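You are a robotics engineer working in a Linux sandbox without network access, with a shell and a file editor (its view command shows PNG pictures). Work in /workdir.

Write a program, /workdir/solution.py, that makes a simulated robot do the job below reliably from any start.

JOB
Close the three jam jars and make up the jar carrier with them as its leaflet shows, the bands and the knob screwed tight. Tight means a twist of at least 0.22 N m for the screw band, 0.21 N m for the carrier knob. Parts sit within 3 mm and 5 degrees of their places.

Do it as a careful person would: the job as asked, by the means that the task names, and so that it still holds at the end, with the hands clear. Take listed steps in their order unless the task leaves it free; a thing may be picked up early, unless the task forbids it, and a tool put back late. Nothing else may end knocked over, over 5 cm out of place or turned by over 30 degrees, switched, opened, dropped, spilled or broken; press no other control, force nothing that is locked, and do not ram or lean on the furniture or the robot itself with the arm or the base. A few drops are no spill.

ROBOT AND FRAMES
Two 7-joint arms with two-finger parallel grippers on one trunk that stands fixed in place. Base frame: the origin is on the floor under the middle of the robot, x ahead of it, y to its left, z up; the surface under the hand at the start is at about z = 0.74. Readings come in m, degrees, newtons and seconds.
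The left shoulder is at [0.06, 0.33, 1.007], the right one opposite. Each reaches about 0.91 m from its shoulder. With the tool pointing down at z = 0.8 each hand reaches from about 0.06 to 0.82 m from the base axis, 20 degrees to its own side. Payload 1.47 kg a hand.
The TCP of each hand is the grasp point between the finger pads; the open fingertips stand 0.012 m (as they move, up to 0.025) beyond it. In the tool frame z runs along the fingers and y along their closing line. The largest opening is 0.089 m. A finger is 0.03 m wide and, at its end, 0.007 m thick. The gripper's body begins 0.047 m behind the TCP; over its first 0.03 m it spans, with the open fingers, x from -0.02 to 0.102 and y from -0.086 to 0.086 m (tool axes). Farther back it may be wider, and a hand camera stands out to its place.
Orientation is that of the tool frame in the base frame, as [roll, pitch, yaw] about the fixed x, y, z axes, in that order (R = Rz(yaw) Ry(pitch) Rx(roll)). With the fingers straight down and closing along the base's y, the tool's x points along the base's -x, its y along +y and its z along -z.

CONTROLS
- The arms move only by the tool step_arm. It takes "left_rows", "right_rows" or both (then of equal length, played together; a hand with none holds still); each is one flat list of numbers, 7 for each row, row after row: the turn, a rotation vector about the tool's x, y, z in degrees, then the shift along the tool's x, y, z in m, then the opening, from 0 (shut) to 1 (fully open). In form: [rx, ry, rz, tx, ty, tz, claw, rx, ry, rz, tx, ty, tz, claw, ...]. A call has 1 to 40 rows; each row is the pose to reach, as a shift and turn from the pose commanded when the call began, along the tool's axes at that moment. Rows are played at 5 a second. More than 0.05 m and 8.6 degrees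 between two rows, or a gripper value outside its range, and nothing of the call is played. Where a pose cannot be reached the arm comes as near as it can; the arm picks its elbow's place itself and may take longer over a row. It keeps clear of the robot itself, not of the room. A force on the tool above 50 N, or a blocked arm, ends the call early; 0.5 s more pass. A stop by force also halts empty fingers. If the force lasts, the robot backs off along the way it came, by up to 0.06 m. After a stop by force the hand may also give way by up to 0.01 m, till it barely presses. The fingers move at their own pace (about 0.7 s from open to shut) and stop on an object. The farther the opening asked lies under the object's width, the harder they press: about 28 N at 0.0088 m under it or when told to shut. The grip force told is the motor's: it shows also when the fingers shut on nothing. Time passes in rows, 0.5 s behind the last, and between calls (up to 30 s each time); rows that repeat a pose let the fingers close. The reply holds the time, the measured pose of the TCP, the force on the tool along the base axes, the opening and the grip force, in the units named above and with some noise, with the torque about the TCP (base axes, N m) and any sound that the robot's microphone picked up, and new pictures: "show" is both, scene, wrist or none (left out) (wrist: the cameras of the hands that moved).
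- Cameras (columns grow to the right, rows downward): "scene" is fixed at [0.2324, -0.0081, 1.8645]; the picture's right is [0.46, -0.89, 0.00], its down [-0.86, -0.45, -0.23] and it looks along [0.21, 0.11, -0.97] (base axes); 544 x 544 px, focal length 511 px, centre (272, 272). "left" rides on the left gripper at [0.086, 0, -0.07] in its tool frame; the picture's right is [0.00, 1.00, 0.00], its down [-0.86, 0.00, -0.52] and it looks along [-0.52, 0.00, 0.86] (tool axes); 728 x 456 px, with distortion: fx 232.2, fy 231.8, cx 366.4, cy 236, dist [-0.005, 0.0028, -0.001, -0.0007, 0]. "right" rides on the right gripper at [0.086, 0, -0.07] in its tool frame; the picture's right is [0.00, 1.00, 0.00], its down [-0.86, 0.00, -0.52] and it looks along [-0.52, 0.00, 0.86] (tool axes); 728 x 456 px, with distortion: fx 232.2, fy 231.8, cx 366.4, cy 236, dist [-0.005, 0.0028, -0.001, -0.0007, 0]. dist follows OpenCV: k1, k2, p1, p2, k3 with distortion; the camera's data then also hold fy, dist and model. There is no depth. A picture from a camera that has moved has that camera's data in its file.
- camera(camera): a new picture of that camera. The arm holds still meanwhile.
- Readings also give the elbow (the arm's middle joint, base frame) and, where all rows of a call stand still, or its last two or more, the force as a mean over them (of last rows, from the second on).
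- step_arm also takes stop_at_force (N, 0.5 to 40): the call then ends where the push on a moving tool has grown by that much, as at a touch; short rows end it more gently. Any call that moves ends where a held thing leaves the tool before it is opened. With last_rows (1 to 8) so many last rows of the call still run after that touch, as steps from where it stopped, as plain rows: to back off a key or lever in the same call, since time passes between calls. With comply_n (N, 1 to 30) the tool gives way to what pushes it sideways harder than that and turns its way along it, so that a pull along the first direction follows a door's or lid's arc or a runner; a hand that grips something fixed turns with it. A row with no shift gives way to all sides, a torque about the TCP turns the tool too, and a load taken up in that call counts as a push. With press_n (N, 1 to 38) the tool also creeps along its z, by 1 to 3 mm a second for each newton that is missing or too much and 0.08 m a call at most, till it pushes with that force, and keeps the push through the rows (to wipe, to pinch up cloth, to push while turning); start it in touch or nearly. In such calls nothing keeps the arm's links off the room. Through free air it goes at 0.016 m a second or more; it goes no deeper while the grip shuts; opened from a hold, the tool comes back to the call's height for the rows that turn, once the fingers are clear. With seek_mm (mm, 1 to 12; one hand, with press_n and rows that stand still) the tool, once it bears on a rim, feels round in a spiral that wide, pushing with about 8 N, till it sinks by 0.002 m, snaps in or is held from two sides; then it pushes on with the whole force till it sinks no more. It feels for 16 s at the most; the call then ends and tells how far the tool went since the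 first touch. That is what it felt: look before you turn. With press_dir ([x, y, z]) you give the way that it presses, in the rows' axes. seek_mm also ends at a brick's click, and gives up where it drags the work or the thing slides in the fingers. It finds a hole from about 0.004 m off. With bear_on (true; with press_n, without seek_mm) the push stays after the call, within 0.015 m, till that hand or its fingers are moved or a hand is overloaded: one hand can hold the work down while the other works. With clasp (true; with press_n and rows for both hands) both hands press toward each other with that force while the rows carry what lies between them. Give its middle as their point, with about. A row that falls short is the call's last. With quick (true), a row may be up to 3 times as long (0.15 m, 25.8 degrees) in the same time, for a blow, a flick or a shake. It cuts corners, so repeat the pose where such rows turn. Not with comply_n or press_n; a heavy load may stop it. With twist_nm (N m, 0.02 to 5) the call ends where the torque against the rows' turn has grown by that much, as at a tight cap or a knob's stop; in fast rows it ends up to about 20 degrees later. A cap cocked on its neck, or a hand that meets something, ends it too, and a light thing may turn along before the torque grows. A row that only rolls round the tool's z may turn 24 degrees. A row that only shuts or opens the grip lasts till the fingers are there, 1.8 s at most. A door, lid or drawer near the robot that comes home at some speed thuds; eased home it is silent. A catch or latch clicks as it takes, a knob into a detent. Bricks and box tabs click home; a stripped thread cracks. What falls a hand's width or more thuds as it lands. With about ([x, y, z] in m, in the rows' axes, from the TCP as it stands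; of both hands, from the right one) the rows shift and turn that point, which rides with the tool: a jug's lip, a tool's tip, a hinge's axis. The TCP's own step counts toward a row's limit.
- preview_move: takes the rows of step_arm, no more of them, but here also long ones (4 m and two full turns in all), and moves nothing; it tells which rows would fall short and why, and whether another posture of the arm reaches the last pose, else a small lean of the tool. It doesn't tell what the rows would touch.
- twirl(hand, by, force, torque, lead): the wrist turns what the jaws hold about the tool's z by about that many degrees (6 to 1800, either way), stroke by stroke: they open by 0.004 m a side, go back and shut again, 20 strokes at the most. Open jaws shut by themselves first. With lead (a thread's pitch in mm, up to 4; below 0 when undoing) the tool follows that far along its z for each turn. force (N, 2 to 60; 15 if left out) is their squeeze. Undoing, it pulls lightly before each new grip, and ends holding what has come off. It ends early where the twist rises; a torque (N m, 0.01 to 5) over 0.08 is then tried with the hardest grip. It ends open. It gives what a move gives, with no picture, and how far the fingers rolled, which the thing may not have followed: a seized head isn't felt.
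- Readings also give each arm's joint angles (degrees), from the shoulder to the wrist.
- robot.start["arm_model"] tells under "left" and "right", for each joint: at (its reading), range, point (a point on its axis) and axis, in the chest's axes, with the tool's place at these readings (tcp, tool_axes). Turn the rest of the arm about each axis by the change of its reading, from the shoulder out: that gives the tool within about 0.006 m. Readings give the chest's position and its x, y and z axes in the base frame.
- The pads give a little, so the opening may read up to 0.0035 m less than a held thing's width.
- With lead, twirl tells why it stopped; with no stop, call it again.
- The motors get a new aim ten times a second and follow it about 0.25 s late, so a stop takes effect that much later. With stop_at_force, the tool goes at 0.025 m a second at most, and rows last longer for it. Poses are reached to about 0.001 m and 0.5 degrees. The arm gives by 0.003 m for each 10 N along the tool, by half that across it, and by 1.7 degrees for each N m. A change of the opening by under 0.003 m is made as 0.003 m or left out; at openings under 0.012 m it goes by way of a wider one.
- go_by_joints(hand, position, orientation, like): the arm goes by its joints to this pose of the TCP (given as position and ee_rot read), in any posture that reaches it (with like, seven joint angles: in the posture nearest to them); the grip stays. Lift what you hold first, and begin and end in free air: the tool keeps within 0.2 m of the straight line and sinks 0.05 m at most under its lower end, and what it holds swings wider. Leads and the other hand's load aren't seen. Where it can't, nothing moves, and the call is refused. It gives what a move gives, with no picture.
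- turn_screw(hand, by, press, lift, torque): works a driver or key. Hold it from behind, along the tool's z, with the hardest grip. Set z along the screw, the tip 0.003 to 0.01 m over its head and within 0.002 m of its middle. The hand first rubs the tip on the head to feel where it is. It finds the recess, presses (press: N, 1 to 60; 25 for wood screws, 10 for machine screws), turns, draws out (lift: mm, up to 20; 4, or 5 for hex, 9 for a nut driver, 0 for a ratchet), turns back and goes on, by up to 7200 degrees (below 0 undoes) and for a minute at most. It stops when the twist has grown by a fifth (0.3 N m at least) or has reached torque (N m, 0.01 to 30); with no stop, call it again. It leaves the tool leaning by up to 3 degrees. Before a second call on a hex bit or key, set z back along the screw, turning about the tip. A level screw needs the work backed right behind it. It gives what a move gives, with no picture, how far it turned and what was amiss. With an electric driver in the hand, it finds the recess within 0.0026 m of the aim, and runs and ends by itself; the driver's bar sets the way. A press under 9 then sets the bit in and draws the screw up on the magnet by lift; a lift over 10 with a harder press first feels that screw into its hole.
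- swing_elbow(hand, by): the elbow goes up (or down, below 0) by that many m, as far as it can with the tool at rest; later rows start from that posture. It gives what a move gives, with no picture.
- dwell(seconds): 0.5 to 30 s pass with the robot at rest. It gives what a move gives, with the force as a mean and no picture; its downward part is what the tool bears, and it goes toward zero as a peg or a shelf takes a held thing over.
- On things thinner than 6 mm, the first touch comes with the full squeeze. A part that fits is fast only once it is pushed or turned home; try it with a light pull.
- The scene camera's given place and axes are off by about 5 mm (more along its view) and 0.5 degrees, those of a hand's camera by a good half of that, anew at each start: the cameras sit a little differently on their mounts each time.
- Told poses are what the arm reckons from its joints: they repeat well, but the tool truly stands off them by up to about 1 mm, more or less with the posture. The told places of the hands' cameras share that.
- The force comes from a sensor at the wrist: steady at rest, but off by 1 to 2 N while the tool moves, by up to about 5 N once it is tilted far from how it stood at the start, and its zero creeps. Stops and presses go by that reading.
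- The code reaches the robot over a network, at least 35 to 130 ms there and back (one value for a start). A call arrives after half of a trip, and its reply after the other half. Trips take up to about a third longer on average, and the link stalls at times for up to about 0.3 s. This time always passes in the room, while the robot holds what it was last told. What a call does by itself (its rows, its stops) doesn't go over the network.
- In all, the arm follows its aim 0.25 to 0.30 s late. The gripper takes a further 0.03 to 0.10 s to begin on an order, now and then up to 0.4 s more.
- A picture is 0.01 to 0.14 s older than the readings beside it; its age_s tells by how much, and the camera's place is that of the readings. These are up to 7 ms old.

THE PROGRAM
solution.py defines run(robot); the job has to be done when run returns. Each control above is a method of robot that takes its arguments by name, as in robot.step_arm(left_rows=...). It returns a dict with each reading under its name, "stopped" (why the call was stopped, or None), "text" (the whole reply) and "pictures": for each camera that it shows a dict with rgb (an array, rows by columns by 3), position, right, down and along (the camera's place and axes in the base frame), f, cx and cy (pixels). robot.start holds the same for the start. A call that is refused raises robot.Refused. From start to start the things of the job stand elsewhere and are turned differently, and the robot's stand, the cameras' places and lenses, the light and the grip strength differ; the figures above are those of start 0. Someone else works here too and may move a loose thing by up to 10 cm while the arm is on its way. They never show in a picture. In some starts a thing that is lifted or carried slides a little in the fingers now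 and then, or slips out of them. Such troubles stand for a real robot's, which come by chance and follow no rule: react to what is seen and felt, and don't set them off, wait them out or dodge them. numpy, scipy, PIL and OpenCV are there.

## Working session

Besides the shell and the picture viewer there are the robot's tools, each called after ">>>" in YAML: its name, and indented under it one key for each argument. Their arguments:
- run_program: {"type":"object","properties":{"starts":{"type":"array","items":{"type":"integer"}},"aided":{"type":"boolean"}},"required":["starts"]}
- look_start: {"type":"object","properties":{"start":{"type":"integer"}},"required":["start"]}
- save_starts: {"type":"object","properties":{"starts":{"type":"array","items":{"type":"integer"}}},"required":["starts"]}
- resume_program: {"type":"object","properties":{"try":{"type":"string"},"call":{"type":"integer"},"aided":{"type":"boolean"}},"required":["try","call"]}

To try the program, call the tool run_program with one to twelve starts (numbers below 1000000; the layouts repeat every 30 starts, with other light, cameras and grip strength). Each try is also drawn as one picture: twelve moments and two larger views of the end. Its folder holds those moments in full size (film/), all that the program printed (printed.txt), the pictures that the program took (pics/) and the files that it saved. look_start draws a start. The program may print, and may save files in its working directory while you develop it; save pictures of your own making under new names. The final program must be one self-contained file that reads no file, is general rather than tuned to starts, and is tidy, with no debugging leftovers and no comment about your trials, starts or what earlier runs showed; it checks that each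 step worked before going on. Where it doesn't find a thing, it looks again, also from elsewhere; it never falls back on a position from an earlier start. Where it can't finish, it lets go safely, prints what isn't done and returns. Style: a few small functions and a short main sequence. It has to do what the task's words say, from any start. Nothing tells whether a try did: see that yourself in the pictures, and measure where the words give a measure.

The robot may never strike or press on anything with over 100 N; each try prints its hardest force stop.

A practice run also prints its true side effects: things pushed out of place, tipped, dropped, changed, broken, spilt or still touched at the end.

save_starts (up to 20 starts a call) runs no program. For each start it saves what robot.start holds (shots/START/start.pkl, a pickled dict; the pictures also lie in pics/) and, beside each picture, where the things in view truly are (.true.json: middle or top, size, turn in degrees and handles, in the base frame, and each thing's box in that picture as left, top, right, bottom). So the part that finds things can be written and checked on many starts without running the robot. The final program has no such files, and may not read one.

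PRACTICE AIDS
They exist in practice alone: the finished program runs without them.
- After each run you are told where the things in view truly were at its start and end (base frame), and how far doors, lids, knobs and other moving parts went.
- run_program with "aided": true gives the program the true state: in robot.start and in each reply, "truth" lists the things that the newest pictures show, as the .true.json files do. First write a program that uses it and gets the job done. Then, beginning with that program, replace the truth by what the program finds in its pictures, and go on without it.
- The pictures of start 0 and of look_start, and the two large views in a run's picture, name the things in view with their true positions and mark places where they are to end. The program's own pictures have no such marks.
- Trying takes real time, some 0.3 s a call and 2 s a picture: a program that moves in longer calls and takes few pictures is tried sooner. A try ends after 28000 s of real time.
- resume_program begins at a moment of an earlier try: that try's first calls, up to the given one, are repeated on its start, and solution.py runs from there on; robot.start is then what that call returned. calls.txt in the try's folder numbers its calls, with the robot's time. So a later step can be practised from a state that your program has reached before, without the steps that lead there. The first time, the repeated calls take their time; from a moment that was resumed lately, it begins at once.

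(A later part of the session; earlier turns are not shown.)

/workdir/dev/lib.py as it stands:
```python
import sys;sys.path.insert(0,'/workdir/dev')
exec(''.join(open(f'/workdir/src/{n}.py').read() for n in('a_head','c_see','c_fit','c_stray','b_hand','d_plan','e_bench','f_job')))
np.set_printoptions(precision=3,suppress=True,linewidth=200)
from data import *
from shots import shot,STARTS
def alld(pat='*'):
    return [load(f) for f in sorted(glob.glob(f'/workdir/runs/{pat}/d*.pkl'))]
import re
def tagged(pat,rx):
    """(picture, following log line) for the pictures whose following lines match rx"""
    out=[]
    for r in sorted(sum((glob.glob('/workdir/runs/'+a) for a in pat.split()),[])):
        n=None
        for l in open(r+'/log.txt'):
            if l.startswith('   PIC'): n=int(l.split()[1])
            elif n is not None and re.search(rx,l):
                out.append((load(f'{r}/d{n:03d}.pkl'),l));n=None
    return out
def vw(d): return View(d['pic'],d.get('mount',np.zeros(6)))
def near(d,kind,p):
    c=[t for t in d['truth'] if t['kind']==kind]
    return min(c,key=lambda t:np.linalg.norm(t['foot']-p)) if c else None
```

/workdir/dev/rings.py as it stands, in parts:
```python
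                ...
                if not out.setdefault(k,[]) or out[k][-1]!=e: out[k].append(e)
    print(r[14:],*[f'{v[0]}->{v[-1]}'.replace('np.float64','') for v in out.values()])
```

>>> run_program:
  starts: [102,103,104,105,106,107,108,109,125,126,130,131]
  aided: true

```text
start 102: the program ran to its end; ended at 1316 s after 579 calls; force stops 0; side effects: none; picture: runs/039_start102/film.png
truly, at the start (base frame, m): jar carrier middle [0.507, 0.11, 0.813], turned 11.0 degrees; glass-top jar middle [0.491, 0.325, 0.782], turned 63.0 degrees; sealing ring middle [0.433, -0.096, 0.756], turned -79.0 degrees; glass disc lid middle [0.842, -0.201, 0.746], turned -120.0 degrees; glass-top jar middle [0.698, 0.211, 0.782], turned -150.0 degrees; sealing ring middle [0.448, -0.177, 0.756], turned -79.0 degrees; glass disc lid middle [0.68, 0.121, 0.746], turned -85.0 degrees; glass-top jar middle [0.411, 0.504, 0.782], turned 69.0 degrees; sealing ring middle [0.463, -0.257, 0.756], turned -79.0 degrees; glass disc lid middle [0.691, -0.193, 0.746], turned 52.0 degrees; wooden sleeve middle [0.576, -0.084, 0.77], turned -122.0 degrees; screw band middle [0.581, 0.299, 0.753], turned -2.0 degrees; screw band middle [0.592, 0.578, 0.753], turned 51.0 degrees; screw band middle [0.737, 0.446, 0.753], turned 140.0 degrees; carrier knob middle [0.531, -0.346, 0.755], turned -28.0 degrees; ribbed drying board middle [0.448, -0.177, 0.747], turned -79.0 degrees
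truly, at the end (base frame, m): jar carrier middle [0.507, 0.11, 0.813], turned 11.0 degrees; glass-top jar middle [0.45, 0.13, 0.79], turned -58.0 degrees; glass disc lid middle [0.52, 0.048, 0.832], turned -8.0 degrees; glass-top jar middle [0.554, 0.151, 0.79], turned -39.0 degrees; glass disc lid middle [0.45, 0.129, 0.832], turned -162.0 degrees; glass-top jar middle [0.52, 0.049, 0.79], turned 21.0 degrees; glass disc lid middle [0.554, 0.151, 0.832], turned 143.0 degrees; wooden sleeve middle [0.507, 0.11, 0.845], turned -112.0 degrees; screw band middle [0.52, 0.049, 0.827], turned -173.0 degrees; screw band middle [0.45, 0.13, 0.827], turned 110.0 degrees; screw band middle [0.554, 0.151, 0.827], turned 5.0 degrees; carrier knob middle [0.507, 0.11, 0.89], turned 2.0 degrees
The carrier is made up; the bands and the knob are tight.

start 103: the program ran to its end; ended at 1557 s after 699 calls; force stops 0; side effects: none; picture: runs/039_start103/film.png
truly, at the start (base frame, m): jar carrier middle [0.615, 0.094, 0.813], turned 178.0 degrees; glass-top jar middle [0.446, 0.149, 0.782], turned -95.0 degrees; sealing ring middle [0.512, -0.107, 0.756], turned -93.0 degrees; glass disc lid middle [0.708, -0.075, 0.746], turned -44.0 degrees; glass-top jar middle [0.505, 0.345, 0.782], turned 180.0 degrees; sealing ring middle [0.508, -0.189, 0.756], turned -93.0 degrees; glass disc lid middle [0.763, -0.293, 0.746], turned -65.0 degrees; glass-top jar middle [0.642, 0.341, 0.782], turned 167.0 degrees; sealing ring middle [0.503, -0.271, 0.756], turned -93.0 degrees; glass disc lid middle [0.738, -0.187, 0.746], turned -46.0 degrees; wooden sleeve middle [0.465, -0.369, 0.77], turned 175.0 degrees; screw band middle [0.589, 0.252, 0.753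], turned 84.0 degrees; screw band middle [0.369, 0.359, 0.753], turned -160.0 degrees; screw band middle [0.478, 0.522, 0.753], turned -176.0 degrees; carrier knob middle [0.611, -0.089, 0.755], turned -88.0 degrees; ribbed drying board middle [0.508, -0.189, 0.747], turned -93.0 degrees
truly, at the end (base frame, m): jar carrier middle [0.615, 0.094, 0.813], turned 178.0 degrees; glass-top jar middle [0.669, 0.061, 0.79], turned -61.0 degrees; glass disc lid middle [0.561, 0.064, 0.832], turned 164.0 degrees; glass-top jar middle [0.561, 0.064, 0.79], turned 89.0 degrees; glass disc lid middle [0.669, 0.061, 0.832], turned -14.0 degrees; glass-top jar middle [0.619, 0.156, 0.79], turned -36.0 degrees; glass disc lid middle [0.619, 0.156, 0.832], turned 50.0 degrees; wooden sleeve middle [0.616, 0.094, 0.845], turned -134.0 degrees; screw band middle [0.619, 0.156, 0.827], turned -78.0 degrees; screw band middle [0.669, 0.061, 0.827], turned 31.0 degrees; screw band middle [0.561, 0.064, 0.827], turned -74.0 degrees; carrier knob middle [0.615, 0.094, 0.89], turned -77.0 degrees
Looking again: the jar is no longer where it stood
Looking again: the ring slipped out of the fingers
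Looking again: the ring slipped out of the fingers
Looking again: the fingers missed the ring
The carrier is made up; the bands and the knob are tight.

start 104: the program ran to its end; ended at 1351 s after 577 calls; force stops 0; side effects: none; picture: runs/039_start104/film.png
truly, at the start (base frame, m): jar carrier middle [0.481, 0.154, 0.813], turned -88.0 degrees; glass-top jar middle [0.399, 0.39, 0.782], turned -143.0 degrees; sealing ring middle [0.369, -0.038, 0.756], turned -101.0 degrees; glass disc lid middle [0.661, -0.219, 0.746], turned 81.0 degrees; glass-top jar middle [0.551, 0.351, 0.782], turned 12.0 degrees; sealing ring middle [0.353, -0.119, 0.756], turned -101.0 degrees; glass disc lid middle [0.664, -0.027, 0.746], turned -130.0 degrees; glass-top jar middle [0.452, 0.58, 0.782], turned -124.0 degrees; sealing ring middle [0.338, -0.199, 0.756], turned -101.0 degrees; glass disc lid middle [0.576, -0.122, 0.746], turned 27.0 degrees; wooden sleeve middle [0.604, -0.257, 0.77], turned 155.0 degrees; screw band middle [0.672, 0.063, 0.753], turned -74.0 degrees; screw band middle [0.633, 0.471, 0.753], turned -12.0 degrees; screw band middle [0.674, 0.335, 0.753], turned 0.0 degrees; carrier knob middle [0.491, -0.064, 0.755], turned 141.0 degrees; ribbed drying board middle [0.353, -0.119, 0.747], turned -101.0 degrees
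truly, at the end (base frame, m): jar carrier middle [0.482, 0.154, 0.813], turned -88.0 degrees; glass-top jar middle [0.516, 0.102, 0.79], turned -151.0 degrees; glass disc lid middle [0.42, 0.15, 0.832], turned -82.0 degrees; glass-top jar middle [0.511, 0.209, 0.79], turned 135.0 degrees; glass disc lid middle [0.517, 0.102, 0.832], turned -47.0 degrees; glass-top jar middle [0.421, 0.15, 0.79], turned 91.0 degrees; glass disc lid middle [0.511, 0.209, 0.832], turned 149.0 degrees; wooden sleeve middle [0.481, 0.155, 0.845], turned -165.0 degrees; screw band middle [0.511, 0.209, 0.827], turned -128.0 degrees; screw band middle [0.421, 0.15, 0.827], turned 98.0 degrees; screw band middle [0.516, 0.102, 0.827], turned 176.0 degrees; carrier knob middle [0.482, 0.154, 0.89], turned 152.0 degrees
The carrier is made up; the bands and the knob are tight.

start 105: the program ran to its end; ended at 1408 s after 625 calls; force stops 0; side effects: none; picture: runs/039_start105/film.png
truly, at the start (base frame, m): jar carrier middle [0.458, -0.014, 0.813], turned 98.0 degrees; glass-top jar middle [0.645, 0.356, 0.782], turned -15.0 degrees; sealing ring middle [0.425, -0.193, 0.756], turned -103.0 degrees; glass disc lid middle [0.729, -0.175, 0.746], turned 158.0 degrees; glass-top jar middle [0.395, 0.264, 0.782], turned 133.0 degrees; sealing ring middle [0.406, -0.273, 0.756], turned -103.0 degrees; glass disc lid middle [0.615, -0.228, 0.746], turned 39.0 degrees; glass-top jar middle [0.631, 0.256, 0.782], turned 59.0 degrees; sealing ring middle [0.387, -0.352, 0.756], turned -103.0 degrees; glass disc lid middle [0.711, -0.396, 0.746], turned -162.0 degrees; wooden sleeve middle [0.68, 0.164, 0.77], turned 159.0 degrees; screw band middle [0.541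, 0.161, 0.753], turned 85.0 degrees; screw band middle [0.634, 0.097, 0.753], turned 84.0 degrees; screw band middle [0.527, 0.303, 0.753], turned 10.0 degrees; carrier knob middle [0.672, -0.096, 0.755], turned 125.0 degrees; ribbed drying board middle [0.406, -0.273, 0.747], turned -103.0 degrees
truly, at the end (base frame, m): jar carrier middle [0.458, -0.014, 0.813], turned 98.0 degrees; glass-top jar middle [0.52, -0.006, 0.79], turned 20.0 degrees; glass disc lid middle [0.52, -0.005, 0.832], turned -148.0 degrees; glass-top jar middle [0.434, -0.073, 0.79], turned 95.0 degrees; glass disc lid middle [0.421, 0.036, 0.832], turned -162.0 degrees; glass-top jar middle [0.421, 0.035, 0.79], turned -92.0 degrees; glass disc lid middle [0.435, -0.073, 0.832], turned -160.0 degrees; wooden sleeve middle [0.459, -0.014, 0.845], turned 129.0 degrees; screw band middle [0.421, 0.035, 0.827], turned 58.0 degrees; screw band middle [0.52, -0.006, 0.827], turned -86.0 degrees; screw band middle [0.434, -0.073, 0.827], turned 173.0 degrees; carrier knob middle [0.458, -0.014, 0.89], turned 136.0 degrees
Looking again: the ring slipped out of the fingers
The carrier is made up; the bands and the knob are tight.

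start 106: the program ran to its end; ended at 2204 s after 954 calls; force stops 0; side effects: none; picture: runs/039_start106/film.png
truly, at the start (base frame, m): jar carrier middle [0.509, 0.107, 0.813], turned -87.0 degrees; glass-top jar middle [0.34, 0.136, 0.782], turned -104.0 degrees; sealing ring middle [0.457, -0.073, 0.756], turned -97.0 degrees; glass disc lid middle [0.67, 0.113, 0.746], turned 143.0 degrees; glass-top jar middle [0.544, 0.394, 0.782], turned 42.0 degrees; sealing ring middle [0.447, -0.154, 0.756], turned -97.0 degrees; glass disc lid middle [0.335, -0.272, 0.746], turned 32.0 degrees; glass-top jar middle [0.36, 0.278, 0.782], turned 94.0 degrees; sealing ring middle [0.438, -0.235, 0.756], turned -97.0 degrees; glass disc lid middle [0.539, -0.306, 0.746], turned 155.0 degrees; wooden sleeve middle [0.657, -0.059, 0.77], turned 19.0 degrees; screw band middle [0.649, 0.283, 0.753], turned -147.0 degrees; screw band middle [0.692, 0.398, 0.753], turned -112.0 degrees; screw band middle [0.602, 0.512, 0.753], turned -96.0 degrees; carrier knob middle [0.327, -0.062, 0.755], turned -168.0 degrees; ribbed drying board middle [0.447, -0.154, 0.747], turned -97.0 degrees
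truly, at the end (base frame, m): jar carrier middle [0.509, 0.107, 0.813], turned -87.0 degrees; glass-top jar middle [0.447, 0.102, 0.79], turned -180.0 degrees; glass disc lid middle [0.544, 0.055, 0.832], turned -155.0 degrees; glass-top jar middle [0.537, 0.162, 0.79], turned 153.0 degrees; glass disc lid middle [0.538, 0.163, 0.832], turned 132.0 degrees; glass-top jar middle [0.544, 0.055, 0.79], turned 104.0 degrees; glass disc lid middle [0.447, 0.102, 0.832], turned 10.0 degrees; wooden sleeve middle [0.509, 0.107, 0.845], turned 14.0 degrees; screw band middle [0.537, 0.162, 0.827], turned 151.0 degrees; screw band middle [0.447, 0.102, 0.827], turned -5.0 degrees; screw band middle [0.544, 0.055, 0.827], turned 91.0 degrees; carrier knob middle [0.509, 0.107, 0.89], turned -161.0 degrees
Looking again: the ring slipped out of the fingers
Looking again: the ring slipped out of the fingers
Looking again: the band slipped out of the fingers
Looking again: the band is no longer where it stood
Looking again: the band is no longer where it stood
Looking again: the band is no longer where it stood
Looking again: the closed jar slipped out of the fingers
The carrier is made up; the bands and the knob are tight.

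start 107: the program ran to its end; ended at 1354 s after 587 calls; force stops 0; side effects: none; picture: runs/039_start107/film.png
truly, at the start (base frame, m): jar carrier middle [0.637, 0.084, 0.813], turned -86.0 degrees; glass-top jar middle [0.599, 0.343, 0.782], turned -53.0 degrees; sealing ring middle [0.464, -0.075, 0.756], turned -95.0 degrees; glass disc lid middle [0.393, 0.031, 0.746], turned -141.0 degrees; glass-top jar middle [0.472, 0.391, 0.782], turned 56.0 degrees; sealing ring middle [0.456, -0.157, 0.756], turned -95.0 degrees; glass disc lid middle [0.554, -0.09, 0.746], turned 7.0 degrees; glass-top jar middle [0.476, 0.251, 0.782], turned -37.0 degrees; sealing ring middle [0.449, -0.238, 0.756], turned -95.0 degrees; glass disc lid middle [0.667, -0.095, 0.746], turned -125.0 degrees; wooden sleeve middle [0.803, -0.123, 0.77], turned 121.0 degrees; screw band middle [0.399, 0.145, 0.753], turned -77.0 degrees; screw band middle [0.69, 0.307, 0.753], turned 5.0 degrees; screw band middle [0.6, 0.612, 0.753], turned 163.0 degrees; carrier knob middle [0.549, -0.164, 0.755], turned -161.0 degrees; ribbed drying board middle [0.456, -0.157, 0.747], turned -95.0 degrees
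truly, at the end (base frame, m): jar carrier middle [0.637, 0.084, 0.813], turned -86.0 degrees; glass-top jar middle [0.666, 0.14, 0.79], turned 50.0 degrees; glass disc lid middle [0.666, 0.14, 0.832], turned -45.0 degrees; glass-top jar middle [0.674, 0.033, 0.79], turned 58.0 degrees; glass disc lid middle [0.674, 0.034, 0.832], turned 79.0 degrees; glass-top jar middle [0.576, 0.079, 0.79], turned -126.0 degrees; glass disc lid middle [0.576, 0.079, 0.832], turned 67.0 degrees; wooden sleeve middle [0.638, 0.085, 0.845], turned 131.0 degrees; screw band middle [0.674, 0.033, 0.827], turned 158.0 degrees; screw band middle [0.666, 0.14, 0.827], turned -124.0 degrees; screw band middle [0.576, 0.079, 0.827], turned -112.0 degrees; carrier knob middle [0.637, 0.084, 0.89], turned -137.0 degrees
The carrier is made up; the bands and the knob are tight.

start 108: the program ran to its end; ended at 1307 s after 588 calls; force stops 0; side effects: none; picture: runs/039_start108/film.png
truly, at the start (base frame, m): jar carrier middle [0.595, -0.051, 0.813], turned -87.0 degrees; glass-top jar middle [0.552, 0.122, 0.782], turned 105.0 degrees; sealing ring middle [0.552, -0.24, 0.756], turned -110.0 degrees; glass disc lid middle [0.436, -0.12, 0.746], turned 33.0 degrees; glass-top jar middle [0.388, 0.242, 0.782], turned 46.0 degrees; sealing ring middle [0.524, -0.317, 0.756], turned -110.0 degrees; glass disc lid middle [0.765, -0.376, 0.746], turned -16.0 degrees; glass-top jar middle [0.395, 0.369, 0.782], turned 32.0 degrees; sealing ring middle [0.496, -0.394, 0.756], turned -110.0 degrees; glass disc lid middle [0.379, -0.349, 0.746], turned 100.0 degrees; wooden sleeve middle [0.683, 0.148, 0.77], turned 0.0 degrees; screw band middle [0.515,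 0.396, 0.753], turned -25.0 degrees; screw band middle [0.388, 0.131, 0.753], turned 74.0 degrees; screw band middle [0.621, 0.335, 0.753], turned -83.0 degrees; carrier knob middle [0.635, -0.213, 0.755], turned 36.0 degrees; ribbed drying board middle [0.524, -0.317, 0.747], turned -110.0 degrees
truly, at the end (base frame, m): jar carrier middle [0.595, -0.051, 0.813], turned -87.0 degrees; glass-top jar middle [0.624, 0.005, 0.79], turned -175.0 degrees; glass disc lid middle [0.533, -0.053, 0.832], turned -121.0 degrees; glass-top jar middle [0.629, -0.103, 0.79], turned 77.0 degrees; glass disc lid middle [0.629, -0.104, 0.832], turned 25.0 degrees; glass-top jar middle [0.534, -0.053, 0.79], turned -108.0 degrees; glass disc lid middle [0.624, 0.005, 0.832], turned -170.0 degrees; wooden sleeve middle [0.594, -0.052, 0.845], turned -21.0 degrees; screw band middle [0.534, -0.053, 0.827], turned 69.0 degrees; screw band middle [0.629, -0.103, 0.827], turned -131.0 degrees; screw band middle [0.624, 0.005, 0.827], turned 170.0 degrees; carrier knob middle [0.595, -0.051, 0.89], turned 86.0 degrees
The carrier is made up; the bands and the knob are tight.

start 109: the program ran to its end; ended at 1334 s after 583 calls; force stops 0; side effects: none; picture: runs/039_start109/film.png
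truly, at the start (base frame, m): jar carrier middle [0.519, 0.044, 0.813], turned 180.0 degrees; glass-top jar middle [0.427, 0.424, 0.782], turned -68.0 degrees; sealing ring middle [0.456, -0.119, 0.756], turned -92.0 degrees; glass disc lid middle [0.539, -0.302, 0.746], turned 146.0 degrees; glass-top jar middle [0.355, 0.08, 0.782], turned 59.0 degrees; sealing ring middle [0.453, -0.201, 0.756], turned -92.0 degrees; glass disc lid middle [0.678, -0.045, 0.746], turned -150.0 degrees; glass-top jar middle [0.6, 0.525, 0.782], turned -25.0 degrees; sealing ring middle [0.451, -0.283, 0.756], turned -92.0 degrees; glass disc lid middle [0.336, -0.319, 0.746], turned 62.0 degrees; wooden sleeve middle [0.695, -0.264, 0.77], turned 165.0 degrees; screw band middle [0.321, 0.184, 0.753], turned -101.0 degrees; screw band middle [0.734, 0.426, 0.753], turned 10.0 degrees; screw band middle [0.455, 0.302, 0.753], turned -40.0 degrees; carrier knob middle [0.493, -0.398, 0.755], turned 19.0 degrees; ribbed drying board middle [0.453, -0.201, 0.747], turned -92.0 degrees
truly, at the end (base frame, m): jar carrier middle [0.519, 0.044, 0.813], turned 180.0 degrees; glass-top jar middle [0.466, 0.014, 0.79], turned -165.0 degrees; glass disc lid middle [0.574, 0.013, 0.832], turned -144.0 degrees; glass-top jar middle [0.574, 0.012, 0.79], turned 129.0 degrees; glass disc lid middle [0.466, 0.015, 0.832], turned -3.0 degrees; glass-top jar middle [0.52, 0.107, 0.79], turned 99.0 degrees; glass disc lid middle [0.519, 0.106, 0.832], turned 169.0 degrees; wooden sleeve middle [0.519, 0.044, 0.845], turned -165.0 degrees; screw band middle [0.574, 0.012, 0.827], turned 134.0 degrees; screw band middle [0.52, 0.107, 0.827], turned -78.0 degrees; screw band middle [0.466,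 0.014, 0.827], turned 89.0 degrees; carrier knob middle [0.519, 0.044, 0.89], turned 57.0 degrees
The carrier is made up; the bands and the knob are tight.

start 125: the program ran to its end; ended at 1341 s after 583 calls; force stops 0; side effects: none; picture: runs/039_start125/film.png
truly, at the start (base frame, m): jar carrier middle [0.505, 0.135, 0.813], turned -98.0 degrees; glass-top jar middle [0.725, 0.266, 0.782], turned 17.0 degrees; sealing ring middle [0.48, -0.038, 0.756], turned -90.0 degrees; glass disc lid middle [0.805, -0.117, 0.746], turned -179.0 degrees; glass-top jar middle [0.39, 0.461, 0.782], turned 73.0 degrees; sealing ring middle [0.48, -0.12, 0.756], turned -90.0 degrees; glass disc lid middle [0.566, -0.098, 0.746], turned -111.0 degrees; glass-top jar middle [0.69, 0.453, 0.782], turned -167.0 degrees; sealing ring middle [0.48, -0.202, 0.756], turned -90.0 degrees; glass disc lid middle [0.377, -0.07, 0.746], turned -93.0 degrees; wooden sleeve middle [0.398, -0.127, 0.77], turned -67.0 degrees; screw band middle [0.448, 0.347, 0.753], turned -24.0 degrees; screw band middle [0.587, 0.371, 0.753], turned -112.0 degrees; screw band middle [0.627, 0.585, 0.753], turned 15.0 degrees; carrier knob middle [0.371, -0.182, 0.755], turned -145.0 degrees; ribbed drying board middle [0.48, -0.12, 0.747], turned -90.0 degrees
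truly, at the end (base frame, m): jar carrier middle [0.505, 0.135, 0.813], turned -98.0 degrees; glass-top jar middle [0.544, 0.183, 0.79], turned 140.0 degrees; glass disc lid middle [0.528, 0.078, 0.832], turned -108.0 degrees; glass-top jar middle [0.528, 0.078, 0.79], turned 53.0 degrees; glass disc lid middle [0.445, 0.144, 0.832], turned 63.0 degrees; glass-top jar middle [0.445, 0.144, 0.79], turned 69.0 degrees; glass disc lid middle [0.544, 0.183, 0.832], turned -71.0 degrees; wooden sleeve middle [0.506, 0.134, 0.845], turned -47.0 degrees; screw band middle [0.528, 0.078, 0.827], turned -178.0 degrees; screw band middle [0.445, 0.144, 0.827], turned -23.0 degrees; screw band middle [0.544, 0.183, 0.827], turned -118.0 degrees; carrier knob middle [0.505, 0.135, 0.89], turned -151.0 degrees
The carrier is made up; the bands and the knob are tight.

start 126: the program ran to its end; ended at 1137 s after 500 calls; force stops 0; side effects: none; picture: runs/039_start126/film.png
truly, at the start (base frame, m): jar carrier middle [0.502, 0.133, 0.813], turned 88.0 degrees; glass-top jar middle [0.735, 0.117, 0.782], turned -122.0 degrees; sealing ring middle [0.465, -0.063, 0.756], turned -98.0 degrees; glass disc lid middle [0.637, -0.178, 0.746], turned -98.0 degrees; glass-top jar middle [0.551, 0.32, 0.782], turned 89.0 degrees; sealing ring middle [0.454, -0.144, 0.756], turned -98.0 degrees; glass disc lid middle [0.7, -0.104, 0.746], turned -102.0 degrees; glass-top jar middle [0.66, 0.315, 0.782], turned 138.0 degrees; sealing ring middle [0.443, -0.225, 0.756], turned -98.0 degrees; glass disc lid middle [0.575, -0.287, 0.746], turned 71.0 degrees; wooden sleeve middle [0.584, -0.005, 0.77], turned -138.0 degrees; screw band middle [0.674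, 0.224, 0.753], turned 10.0 degrees; screw band middle [0.485, 0.42, 0.753], turned 148.0 degrees; screw band middle [0.813, 0.433, 0.753], turned 121.0 degrees; carrier knob middle [0.756, 0.017, 0.755], turned -77.0 degrees; ribbed drying board middle [0.454, -0.144, 0.747], turned -98.0 degrees
truly, at the end (base frame, m): jar carrier middle [0.502, 0.133, 0.813], turned 88.0 degrees; glass-top jar middle [0.565, 0.13, 0.79], turned -103.0 degrees; sealing ring middle [0.476, 0.187, 0.824], turned 178.0 degrees; glass disc lid middle [0.637, -0.178, 0.746], turned -98.0 degrees; glass-top jar middle [0.469, 0.08, 0.79], turned -31.0 degrees; sealing ring middle [0.799, 0.195, 0.742], turned 87.0 degrees; glass disc lid middle [0.7, -0.104, 0.746], turned -102.0 degrees; glass-top jar middle [0.475, 0.187, 0.79], turned -113.0 degrees; sealing ring middle [0.565, 0.13, 0.824], turned -63.0 degrees; glass disc lid middle [0.575, -0.287, 0.746], turned 71.0 degrees; wooden sleeve middle [0.584, -0.005, 0.77], turned -138.0 degrees; screw band middle [0.676, 0.226, 0.753], turned 13.0 degrees; screw band middle [0.485, 0.42, 0.753], turned 148.0 degrees; screw band middle [0.813, 0.433, 0.753], turned 121.0 degrees; carrier knob middle [0.756, 0.017, 0.755], turned -77.0 degrees
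Looking again: the ring slipped out of the fingers
Looking again: the ring slipped out of the fingers
Looking again: the fingers missed the ring
Looking again: the ring is no longer where it stood
Looking again: the ring slipped out of the fingers
Looking again: no ring is within reach
Looking again: no ring is within reach
Looking again: no ring is within reach
Looking again: no ring is within reach
Looking again: no ring is within reach
Looking again: no ring is within reach
Stopping, as no ring is within reach. Not done: 1 x ring to put in place, 3 x lid to put in place, 3 x band to put in place, 1 x sleeve to put in place, 1 x knob to put in place, 3 x band to tighten, the knob to tighten.

start 130: the program ran to its end; ended at 1542 s after 690 calls; force stops 0; side effects: none; picture: runs/039_start130/film.png
truly, at the start (base frame, m): jar carrier middle [0.561, 0.032, 0.813], turned -89.0 degrees; glass-top jar middle [0.575, 0.363, 0.782], turned 45.0 degrees; sealing ring middle [0.521, -0.165, 0.756], turned -100.0 degrees; glass disc lid middle [0.657, -0.16, 0.746], turned -98.0 degrees; glass-top jar middle [0.638, 0.202, 0.782], turned -68.0 degrees; sealing ring middle [0.506, -0.245, 0.756], turned -100.0 degrees; glass disc lid middle [0.395, -0.302, 0.746], turned 52.0 degrees; glass-top jar middle [0.389, 0.476, 0.782], turned -138.0 degrees; sealing ring middle [0.492, -0.326, 0.756], turned -100.0 degrees; glass disc lid middle [0.67, -0.314, 0.746], turned 102.0 degrees; wooden sleeve middle [0.747, 0.109, 0.77], turned 62.0 degrees; screw band middle [0.729, -0.065, 0.753], turned -178.0 degrees; screw band middle [0.449, 0.318, 0.753], turned 8.0 degrees; screw band middle [0.685, 0.358, 0.753], turned 126.0 degrees;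 carrier knob middle [0.809, -0.24, 0.755], turned -171.0 degrees; ribbed drying board middle [0.506, -0.245, 0.747], turned -100.0 degrees
truly, at the end (base frame, m): jar carrier middle [0.561, 0.032, 0.813], turned -89.0 degrees; glass-top jar middle [0.5, 0.03, 0.79], turned -76.0 degrees; glass disc lid middle [0.594, -0.02, 0.832], turned -67.0 degrees; glass-top jar middle [0.591, 0.086, 0.79], turned 68.0 degrees; glass disc lid middle [0.591, 0.086, 0.832], turned 160.0 degrees; glass-top jar middle [0.595, -0.021, 0.79], turned -156.0 degrees; glass disc lid middle [0.5, 0.03, 0.832], turned -54.0 degrees; wooden sleeve middle [0.561, 0.031, 0.845], turned 81.0 degrees; screw band middle [0.591, 0.086, 0.827], turned 133.0 degrees; screw band middle [0.595, -0.021, 0.827], turned -144.0 degrees; screw band middle [0.5, 0.03, 0.827], turned -140.0 degrees; carrier knob middle [0.561, 0.032, 0.89], turned -165.0 degrees
Looking again: the lid is no longer where it stood
Looking again: the lid is no longer where it stood
Looking again: the lid is no longer where it stood
The carrier is made up; the bands and the knob are tight.

start 131: the program ran to its end; ended at 1366 s after 609 calls; force stops 0; side effects: none; picture: runs/039_start131/film.png
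truly, at the start (base frame, m): jar carrier middle [0.561, 0.12, 0.813], turned -92.0 degrees; glass-top jar middle [0.53, 0.502, 0.782], turned 41.0 degrees; sealing ring middle [0.495, -0.108, 0.756], turned -87.0 degrees; glass disc lid middle [0.365, -0.061, 0.746], turned -84.0 degrees; glass-top jar middle [0.417, 0.296, 0.782], turned 163.0 degrees; sealing ring middle [0.499, -0.19, 0.756], turned -87.0 degrees; glass disc lid middle [0.718, -0.076, 0.746], turned -168.0 degrees; glass-top jar middle [0.42, 0.399, 0.782], turned 173.0 degrees; sealing ring middle [0.503, -0.272, 0.756], turned -87.0 degrees; glass disc lid middle [0.601, -0.035, 0.746], turned -79.0 degrees; wooden sleeve middle [0.771, -0.175, 0.77], turned 97.0 degrees; screw band middle [0.66, 0.293, 0.753], turned -179.0 degrees; screw band middle [0.725, 0.146, 0.753], turned -125.0 degrees; screw band middle [0.575, 0.362, 0.753], turned -1.0 degrees; carrier knob middle [0.575, -0.21, 0.755], turned -6.0 degrees; ribbed drying board middle [0.499, -0.19, 0.747], turned -87.0 degrees
truly, at the end (base frame, m): jar carrier middle [0.561, 0.12, 0.813], turned -92.0 degrees; glass-top jar middle [0.596, 0.172, 0.79], turned 137.0 degrees; glass disc lid middle [0.596, 0.173, 0.832], turned 35.0 degrees; glass-top jar middle [0.5, 0.123, 0.79], turned 56.0 degrees; glass disc lid middle [0.591, 0.065, 0.832], turned 117.0 degrees; glass-top jar middle [0.592, 0.064, 0.79], turned 59.0 degrees; glass disc lid middle [0.499, 0.123, 0.832], turned -94.0 degrees; wooden sleeve middle [0.562, 0.12, 0.845], turned 98.0 degrees; screw band middle [0.5, 0.123, 0.827], turned -76.0 degrees; screw band middle [0.596, 0.172, 0.827], turned 164.0 degrees; screw band middle [0.592, 0.064, 0.827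], turned 128.0 degrees; carrier knob middle [0.561, 0.12, 0.89], turned 15.0 degrees
Looking again: the closed jar slipped out of the fingers
The carrier is made up; the bands and the knob are tight.
```

```bash
cd /workdir && grep -E 'PRINT|PLAN ring|STOCK|STRAY|GRIP|left the tool' runs/039_start126/log.txt | sed -E "s/\('(carrier|leaflet|board|lid|band|sleeve|knob|jar)', \[[^]]*\], [-0-9.]+\),? ?//g; s/np.float64//g" | cut -c1-200 | head -50
```

```text
   STOCK True [('ring', [0.464, -0.058, 0.754], 0), ('ring', [0.452, -0.138, 0.754], 0), ('ring', [0.444, -0.222, 0.754], 0), ]
   PLAN ring [0.4734 0.189  0.832 ] ('right', array([ 0.444, -0.222,  0.754]), 0, np.int64(-6))
227.2 r carry<bring<put_on [0.542, -0.025, 0.8402] [-180.0, 0.0, 39.8] F [-0.2, 0.3, -0.3] T 0.0 w 0.0 q 49 14 stopped in row 27 (right hand): the held thing left the tool; the commanded pose is now t
   PRINT Looking again: the ring slipped out of the fingers
   STOCK True [('carrier', [0.502, 0.134, 0.74], (-2.665359295390501)), ('ring', [0.464, -0.062, 0.754], 0), ('ring', [0.452, -0.142, 0.754], 0), ('ring', [0.496, -0.03, 0.754], 0), ]
   PLAN ring [0.4734 0.189  0.832 ] ('right', array([ 0.452, -0.142,  0.754]), 0, np.int64(-6))
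298.0 r carry<bring<put_on [0.4961, 0.0787, 0.9264] [-179.8, 0.1, 59.6] F [0.7, 0.3, 0.4] T 0.0 w 0.0 q 59 5 stopped in row 27 (right hand): the held thing left the tool; the commanded pose is now the
   PRINT Looking again: the ring slipped out of the fingers
   STOCK True [('carrier', [0.502, 0.134, 0.74], (-2.665359295390501)), ('ring', [0.464, -0.062, 0.754], 0), ('ring', [0.496, -0.026, 0.754], 0), ('ring', [0.452, -0.022, 0.754], 0), ]
   PLAN ring [0.4734 0.189  0.832 ] ('left', array([ 0.464, -0.062,  0.754]), 0, np.int64(-10))
   PLAN ring [0.5643 0.1298 0.832 ] ('left', array([ 0.452, -0.022,  0.754]), 0, np.int64(-10))
   PRINT Looking again: the fingers missed the ring
   STOCK True [('carrier', [0.502, 0.133, 0.74], (-2.665359295390501)), ('ring', [0.496, -0.026, 0.754], 0), ('ring', [0.452, -0.03, 0.754], 0), ]
   PLAN ring [0.5643 0.1298 0.832 ] ('left', array([ 0.452, -0.03 ,  0.754]), 0, np.int64(-6))
   PRINT Looking again: the ring is no longer where it stood
   STOCK False [('carrier', [0.502, 0.133, 0.74], (-2.665359295390501)), ('ring', [0.496, -0.026, 0.754], 0), ]
   STOCK False [('carrier', [0.502, 0.133, 0.74], (-2.665359295390501)), ('ring', [0.496, -0.026, 0.754], 0), ]
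   STRAY ring near [ 0.44 -0.04  0.75] fit [ 0.4474 -0.0307  0.7513] [-0.23  0.22  0.95] tilt 18 misfit 0.08 TRUE (array([-2.6,  0.3,  1.3]), 19)
   GRIP right (array([ 0.4609, -0.0469,  0.7793]), 40, 0, 0)
   GRIP left (array([ 0.4609, -0.0469,  0.7793]), 40, 0, 0)
   STOCK False [('carrier', [0.502, 0.133, 0.74], (-2.665359295390501)), ('ring', [0.612, -0.422, 0.74], 0), ]
   STOCK False [('carrier', [0.502, 0.133, 0.74], (-2.665359295390501)), ('ring', [0.612, -0.422, 0.74], 0), ]
   STRAY ring near [ 0.5  -0.03  0.75] fit [ 0.4981 -0.0281  0.7523] [0.26 0.2  0.95] tilt 19 misfit 0.00 TRUE (array([-0.9,  0.9,  2.3]), 19)
   GRIP right (array([ 0.4821, -0.0416,  0.7805]), 130, 0, 0)
   GRIP left (array([ 0.4821, -0.0416,  0.7805]), 310, 0, 0)
   STOCK True [('carrier', [0.502, 0.133, 0.74], (-2.665359295390501)), ('ring', [0.704, -0.334, 0.74], 0), ('ring', [0.612, -0.422, 0.74], 0), ]
   PLAN ring [0.5643 0.1298 0.832 ] ('right', array([ 0.612, -0.422,  0.74 ]), 0, np.int64(-10))
861.7 r move<creep<settle [0.5756, 0.115, 0.8907] [-179.9, 0.1, 39.7] F [0.5, 0.1, 0.6] T 0.03 w 0.0 q 30 11 heard: thud | stopped in row 1 (right hand): the held thing left the tool; the commanded po
   PRINT Looking again: the ring slipped out of the fingers
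   STOCK True [('carrier', [0.502, 0.133, 0.74], (-2.665359295390501)), ('ring', [0.704, -0.334, 0.74], 0), ('ring', [0.8, 0.194, 0.74], 0), ]
   PLAN ring [0.5637 0.1296 0.832 ] ('right', array([ 0.704, -0.334,  0.74 ]), 0, np.int64(0))
   PLAN ring [0.4685 0.0804 0.832 ] None
   PLAN ring [ 0.58 -0.09  0.74] None
   PLAN ring [0.4685 0.0804 0.832 ] None
   PLAN ring [ 0.58 -0.09  0.74] None
   PLAN ring [0.4685 0.0804 0.832 ] None
   PLAN ring [ 0.58 -0.09  0.74] None
   PRINT Looking again: no ring is within reach
   STOCK True [('carrier', [0.502, 0.133, 0.74], (-2.665359295390501)), ('ring', [0.8, 0.194, 0.74], 0), ]
   PLAN ring [0.4685 0.0804 0.832 ] None
   PLAN ring [ 0.57 -0.1   0.74] None
   PLAN ring [0.4685 0.0804 0.832 ] None
   PLAN ring [ 0.57 -0.1   0.74] None
   PLAN ring [0.4685 0.0804 0.832 ] None
   PLAN ring [ 0.57 -0.1   0.74] None
   PRINT Looking again: no ring is within reach
   STOCK True [('carrier', [0.502, 0.133, 0.74], (-2.665359295390501)), ('ring', [0.8, 0.194, 0.74], 0), ]
   PLAN ring [0.4685 0.0804 0.832 ] None
   PLAN ring [ 0.57 -0.1   0.74] None
   PLAN ring [0.4685 0.0804 0.832 ] None
```

```bash
cd /workdir && python dev/rep.py '039_start130' '039_start106' '039_start103' '039_start131' | grep -v ' 0.012 ' | cut -c1-190 | head -90
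```

```text
== 039_start103 969
   174.7  LOC jar take<fit<insist None share 0.05 moved None ERR None 0
   174.7  PRINT Looking again: the jar is no longer where it stood
   301.5 l carry<bring<put_on [0.5342, -0.1166, 0.8076] [-179.9, 0.2, -3. ...  w 0.0 q 29 53 stopped in row 5 (left hand): the held thing left the tool; the commanded pose is now the measure
   302.9  PRINT Looking again: the ring slipped out of the fingers
   339.5  LOC ring <lambda><look_at_seat<fit None share 0.48 moved None ERR None 0
   360.7 r carry<bring<put_on [0.5485, -0.2619, 0.792] [179.9, 0.0, -7.8] ...  w 0.0 q 31 29 stopped in row 9 (right hand): the held thing left the tool; the commanded pose is now the measur
   362.1  PRINT Looking again: the ring slipped out of the fingers
   400.0  LOC ring <lambda><look_at_seat<fit None share 0.53 moved None ERR None 0
   412.6  LOC ring spot<take<fit [ 0.5211 -0.2607 0.754 ] share 0.49 moved [-2.9 0.6] ERR [-2.9 0.3 14. ] 28
   416.2  LOC ring take<fit<insist [ 0.5202 -0.2601 0.754 ] share 0.34 moved [-1. 0.5] ERR [-3.8 0.9 14. ] 28
   421.1  PRINT Looking again: the fingers missed the ring
   459.6  LOC ring <lambda><look_at_seat<fit None share 0.48 moved None ERR None 0
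   923.9  SHORT band 4.5
   941.2  SEEK [-3.7 1.9 -5.3]
   1268.0  HOLD closed jar review_hold<turn_band 0.002 [ 1.9 0.3 -1.3 0. ] share 0.69 TRUE (([ 1.3, -0. , -1.4]), 1)
   1339.9  HOLD sleeve review_hold<put_on 0.002 [-0.3 0.5 0.1 -0. ] share 0.90 TRUE (([0.5, 0.4, 0.5]), 3)
   1345.0  SHORT sleeve 72.3
   1352.6  SEEK [ -1.5 -1. -72.6]
   1552.9  HEIGHT knob [0.6147 0.0937 0.8766] share 0.55 [0.615 0.094 0.875]
   1552.9  PRINT The carrier is made up; the bands and the knob are tight.
   twists [0.41, 0.51, 0.54, 0.44] loc err p50/p95 [0.7 1.4]
== 039_start106 1255
   113.4  HOLD jar review_hold<put_on 0.002 [ 2.5 -1. 1.7 -4.1] share 0.30 TRUE (([ 0.6, -0.3, 5.6]), 0)
   283.9 l carry<bring<put_on [0.3547, 0.0182, 0.8047] [179.8, 0.0, -16.0 ...  w 0.0 q 113 6 stopped in row 17 (left hand): the held thing left the tool; the commanded pose is now the measur
   285.4  PRINT Looking again: the ring slipped out of the fingers
   322.8  LOC ring <lambda><look_at_seat<fit None share 0.53 moved None ERR None 0
   349.9 l carry<bring<put_on [0.3584, 0.0563, 0.8702] [-179.9, -0.1, -40 ...  w 0.0 q 77 -16 stopped in row 22 (left hand): the held thing left the tool; the commanded pose is now the measu
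   351.4  PRINT Looking again: the ring slipped out of the fingers
   388.7  LOC ring <lambda><look_at_seat<fit None share 0.52 moved None ERR None 0
   853.9 l carry<bring<put_on [0.3746, 0.1566, 0.8879] [-179.9, -0.1, -99 ...  w 0.0 q 44 -85 stopped in row 31 (left hand): the held thing left the tool; the commanded pose is now the measu
   855.8  PRINT Looking again: the band slipped out of the fingers
   930.9  LOC band <lambda><look_at_seat<fit None share 0.24 moved None ERR None 168
   947.6  LOC band take<fit<insist None share 0.00 moved None ERR None 0
   947.6  PRINT Looking again: the band is no longer where it stood
   1021.5  LOC band <lambda><look_at_seat<fit None share 0.24 moved None ERR None 168
   1051.7  HOLD band review_hold<bring 0.002 [ 0.5 -0.2 -3.8 -0.1] share 0.47 TRUE (([ 0.5, -0.3, -4.3]), 0)
   1248.3  LOC band take<fit<insist None share 0.29 moved None ERR None 168
   1248.3  PRINT Looking again: the band is no longer where it stood
   1329.0  LOC band take<fit<insist None share 0.32 moved None ERR None 168
   1329.0  PRINT Looking again: the band is no longer where it stood
   1435.8  STRAY band near [0.41 0.17 0.75] fit [0.4151 0.1645 0.7579] [ 0.08 -0.08 -0.99] tilt 174 misfit 0.33 TRUE (([-0.9, 0.5, -1.1]), 168)
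   1435.8  GRIP left (([0.4111, 0.1693, 0.7669]), 130, -35, np.float64(61.39835805009781))
   1435.8  GRIP right (([0.4111, 0.1693, 0.7669]), 130, -35, np.float64(61.39835805009781))
   1590.9  STRAY band near [0.58 0.36 0.778] fit [0.5806 0.3602 0.7662] [1. 0.02 0.02] tilt 89 misfit 0.08 TRUE (([-1.4, 0.2, -2.8]), 90)
   1590.9  GRIP left (([0.5836, 0.3602, 0.7714]), 0, -30, np.float64(59.101510105075135))
   1590.9  GRIP right None
   1707.1  SHORT band 5.0
   1724.6  SEEK [ 0.2 0.8 -5.8]
   1814.5 l carry<tighten_band<fit [0.5537, 0.189, 0.8761] [-179.9, 0.0,  ...  w 0.0 q 23 40 stopped in row 5 (left hand): the held thing left the tool; the commanded pose is now the measure
   1816.4  PRINT Looking again: the closed jar slipped out of the fingers
   1968.7  HOLD sleeve review_hold<bring 0.002 [ 2.2 -0.2 -2.6 -3.2] share 0.38 TRUE (([1. , 0.7, 6.5]), 1)
   2026.8  SHORT knob 3.2
   2199.3  HEIGHT knob [0.5081 0.1078 0.8753] share 0.61 [0.509 0.107 0.875]
   2199.3  PRINT The carrier is made up; the bands and the knob are tight.
   twists [0.44, 0.57, 0.46, 0.42] loc err p50/p95 [0.8 1.6]
== 039_start130 959
   145.1  HOLD jar review_hold<bring 0.002 [-0.2 -0. 2.1 0.2] share 0.79 TRUE (([0.4, 0. , 1.6]), 0)
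   359.5  HOLD lid review_hold<put_on 0.002 [-0.1 -0.2 2.4 0.5] share 0.77 TRUE (([-0.1, 0.3, 1.5]), 0)
   382.3  LOC lid take<fit<insist None share 0.30 moved None ERR None 0
   382.3  PRINT Looking again: the lid is no longer where it stood
   475.2  LOC lid take<fit<insist None share 0.04 moved None ERR None 0
   475.2  PRINT Looking again: the lid is no longer where it stood
   522.3  LOC lid take<fit<insist None share 0.32 moved None ERR None 0
   522.3  PRINT Looking again: the lid is no longer where it stood
   764.4  HOLD closed jar review_hold<turn_band 0.002 [ 1.6 0.3 -0.5 -0.3] share 0.72 TRUE (([ 1.7, -0.1, -1.1]), 1)
   966.8  HOLD closed jar review_hold<turn_band 0.002 [ 1.6 -0.3 0.3 -0.5] share 0.72 TRUE (([ 1. , -0.2, -0.1]), 2)
   1222.1  HOLD closed jar review_hold<put_on 0.002 [-0.3 0.2 -0. -0.1] share 0.71 TRUE (([-2.3, 0.7, -0.1]), 1)
   1351.0  SHORT knob 3.6
   1368.4  SEEK [-1.2 0. -4.6]
   1537.0  HEIGHT knob [0.5611 0.0331 0.8769] share 0.62 [0.561 0.032 0.875]
   1537.0  PRINT The carrier is made up; the bands and the knob are tight.
   twists [0.5, 0.47, 0.42, 0.44] loc err p50/p95 [0.5 1.2]
== 039_start131 860
   471.3  LOC lid <lambda><check_seated<fit [0.5879 0.0684 0.826 ] share 0.51 moved [-1. 1.1] ERR [-2.1 1.4 0. ] 0
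   997.6 l carry<tighten_band<fit [0.6032, 0.1934, 0.8761] [-180.0, 0.0,  ...  w 0.0 q 2 34 stopped in row 6 (left hand): the held thing left the tool; the commanded pose is now the measured
   999.4  PRINT Looking again: the closed jar slipped out of the fingers
   1164.1  LOC sleeve <lambda><check_seated<fit [0.5601 0.1211 0.815 ] share 0.65 moved [-0.8 -0.3] ERR [-1.9 1.1 0. ] 0
   1193.0  HOLD knob review_hold<put_on 0.002 [-0.2 0.2 3.2 -0.1] share 0.84 TRUE (([0.1, 1. , 3.3]), 0)
   1197.0  SHORT knob 4.9
   1202.6  SEEK [-2.1 -1.7 -4.7]
   1359.8  HEIGHT knob [0.5612 0.1206 0.8778] share 0.67 [0.561 0.12 0.875]
   1359.8  PRINT The carrier is made up; the bands and the knob are tight.
   twists [0.6, 0.46, 0.53, 0.41] loc err p50/p95 [1.1 1.7]
```

```bash
cd /workdir && grep -E 'PIC|LOC lid|PRINT|PLAN lid' runs/039_start130/log.txt | awk '/PLAN lid/{f=1} f' | cut -c1-150 | grep -v 'survey' | head -40; grep -E 'PIC.*(take|grasp)' runs/039_start126/log.txt | head -14 | tr '\n' ' '; cat dev/v7.py
```

```text
   PLAN lid [0.5911 0.0866 0.826 ] ('right', array([ 0.392, -0.302,  0.74 ]), 0, np.int64(0))
   PIC 52 take<fit
   LOC lid spot<take<fit [ 0.3949 -0.3025  0.74  ] share 0.60 moved [-0.7 -0.4] ERR [-0.1 -0.5  0. ] 0
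   PIC 53 take<fit
   LOC lid take<fit<insist [ 0.3947 -0.3018  0.74  ] share 0.43 moved [-0.1  0.7] ERR [-0.3  0.2  0. ] 0
   PIC 54 grasp<take
   PIC 55 bring<put_on
   PIC 56 put_on<fit
   PIC 57 check_seated<fit
   LOC lid <lambda><check_seated<fit [0.5931 0.0872 0.826 ] share 0.59 moved [0.8 0.2] ERR [0.1 1.2 0. ] 0
   PLAN lid [0.4993 0.0306 0.826 ] ('right', array([ 0.664, -0.314,  0.74 ]), 0, np.int64(0))
   PIC 58 take<fit
   LOC lid spot<take<fit [ 0.6701 -0.3138  0.74  ] share 0.43 moved [-0.5 -0.5] ERR [0.1 0.2 0. ] 0
   PIC 59 take<fit
   LOC lid take<fit<insist None share 0.30 moved None ERR None 0
   PRINT Looking again: the lid is no longer where it stood
   PLAN lid [0.4993 0.0306 0.826 ] ('right', array([ 0.668, -0.314,  0.74 ]), 0, np.int64(0))
   PIC 67 take<fit
   LOC lid spot<take<fit [ 0.67   -0.3136  0.74  ] share 0.45 moved [-0.4 -0.4] ERR [ 0.   0.4 -0. ] 0
   PIC 68 take<fit
   LOC lid take<fit<insist [ 0.6706 -0.3134  0.74  ] share 0.34 moved [0.6 0.3] ERR [ 0.6  0.6 -0. ] 0
   PIC 69 grasp<take
   PIC 70 bring<put_on
   PIC 71 put_on<fit
   PIC 72 check_seated<fit
   LOC lid <lambda><check_seated<fit [0.4992 0.0307 0.826 ] share 0.61 moved [0.4 0.1] ERR [-0.8  0.7  0. ] 0
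   PLAN lid [ 0.593 -0.021  0.826] ('right', array([ 0.656, -0.162,  0.74 ]), 0, np.int64(20))
   PIC 73 take<fit
   LOC lid spot<take<fit [ 0.6566 -0.1593  0.74  ] share 0.47 moved [-0.6 -0.1] ERR [-0.4  0.7  0. ] 0
   PIC 74 take<fit
   LOC lid take<fit<insist None share 0.04 moved None ERR None 0
   PRINT Looking again: the lid is no longer where it stood
   PLAN lid [ 0.593 -0.021  0.826] ('right', array([ 0.66, -0.23,  0.74]), 0, np.int64(10))
   PIC 82 take<fit
   LOC lid spot<take<fit [ 0.6634 -0.2281  0.74  ] share 0.43 moved [-0.3 -0.6] ERR [ 0.4 -0.1  0. ] 0
   PIC 83 take<fit
   LOC lid take<fit<insist None share 0.32 moved None ERR None 0
   PRINT Looking again: the lid is no longer where it stood
   PLAN lid [ 0.593 -0.021  0.826] ('right', array([ 0.66, -0.23,  0.74]), 0, np.int64(10))
   PIC 91 take<fit
   PIC 16 take<fit    PIC 17 take<fit    PIC 18 grasp<take    PIC 22 take<fit    PIC 23 take<fit    PIC 24 grasp<take    PIC 28 take<fit    PIC 29 take<fit    PIC 30 grasp<take    PIC 34 take<fit    PIC 35 take<fit    PIC 36 grasp<take    PIC 45 take<fit    PIC 46 take<fit from lib import *
ims=[]
for a in sys.argv[2:]:
    r,n=a.split(':');r=glob.glob('/workdir/runs/'+r.replace('_','_start'))[0]
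    for k in n.split(','):
        d=load(f'{r}/d{int(k):03d}.pkl');ims.append(label(d['pic']['rgb'],f"{r[14:]} {k} {d['tag']}"))
sheet(ims,min(len(ims),3 if len(ims)>4 else 2),'/workdir/t.png',float(sys.argv[1]))
```

```bash
cd /workdir/dev && python v7.py 1.0 039_130:59,83 039_126:35,36
```

```text
(no output)
```

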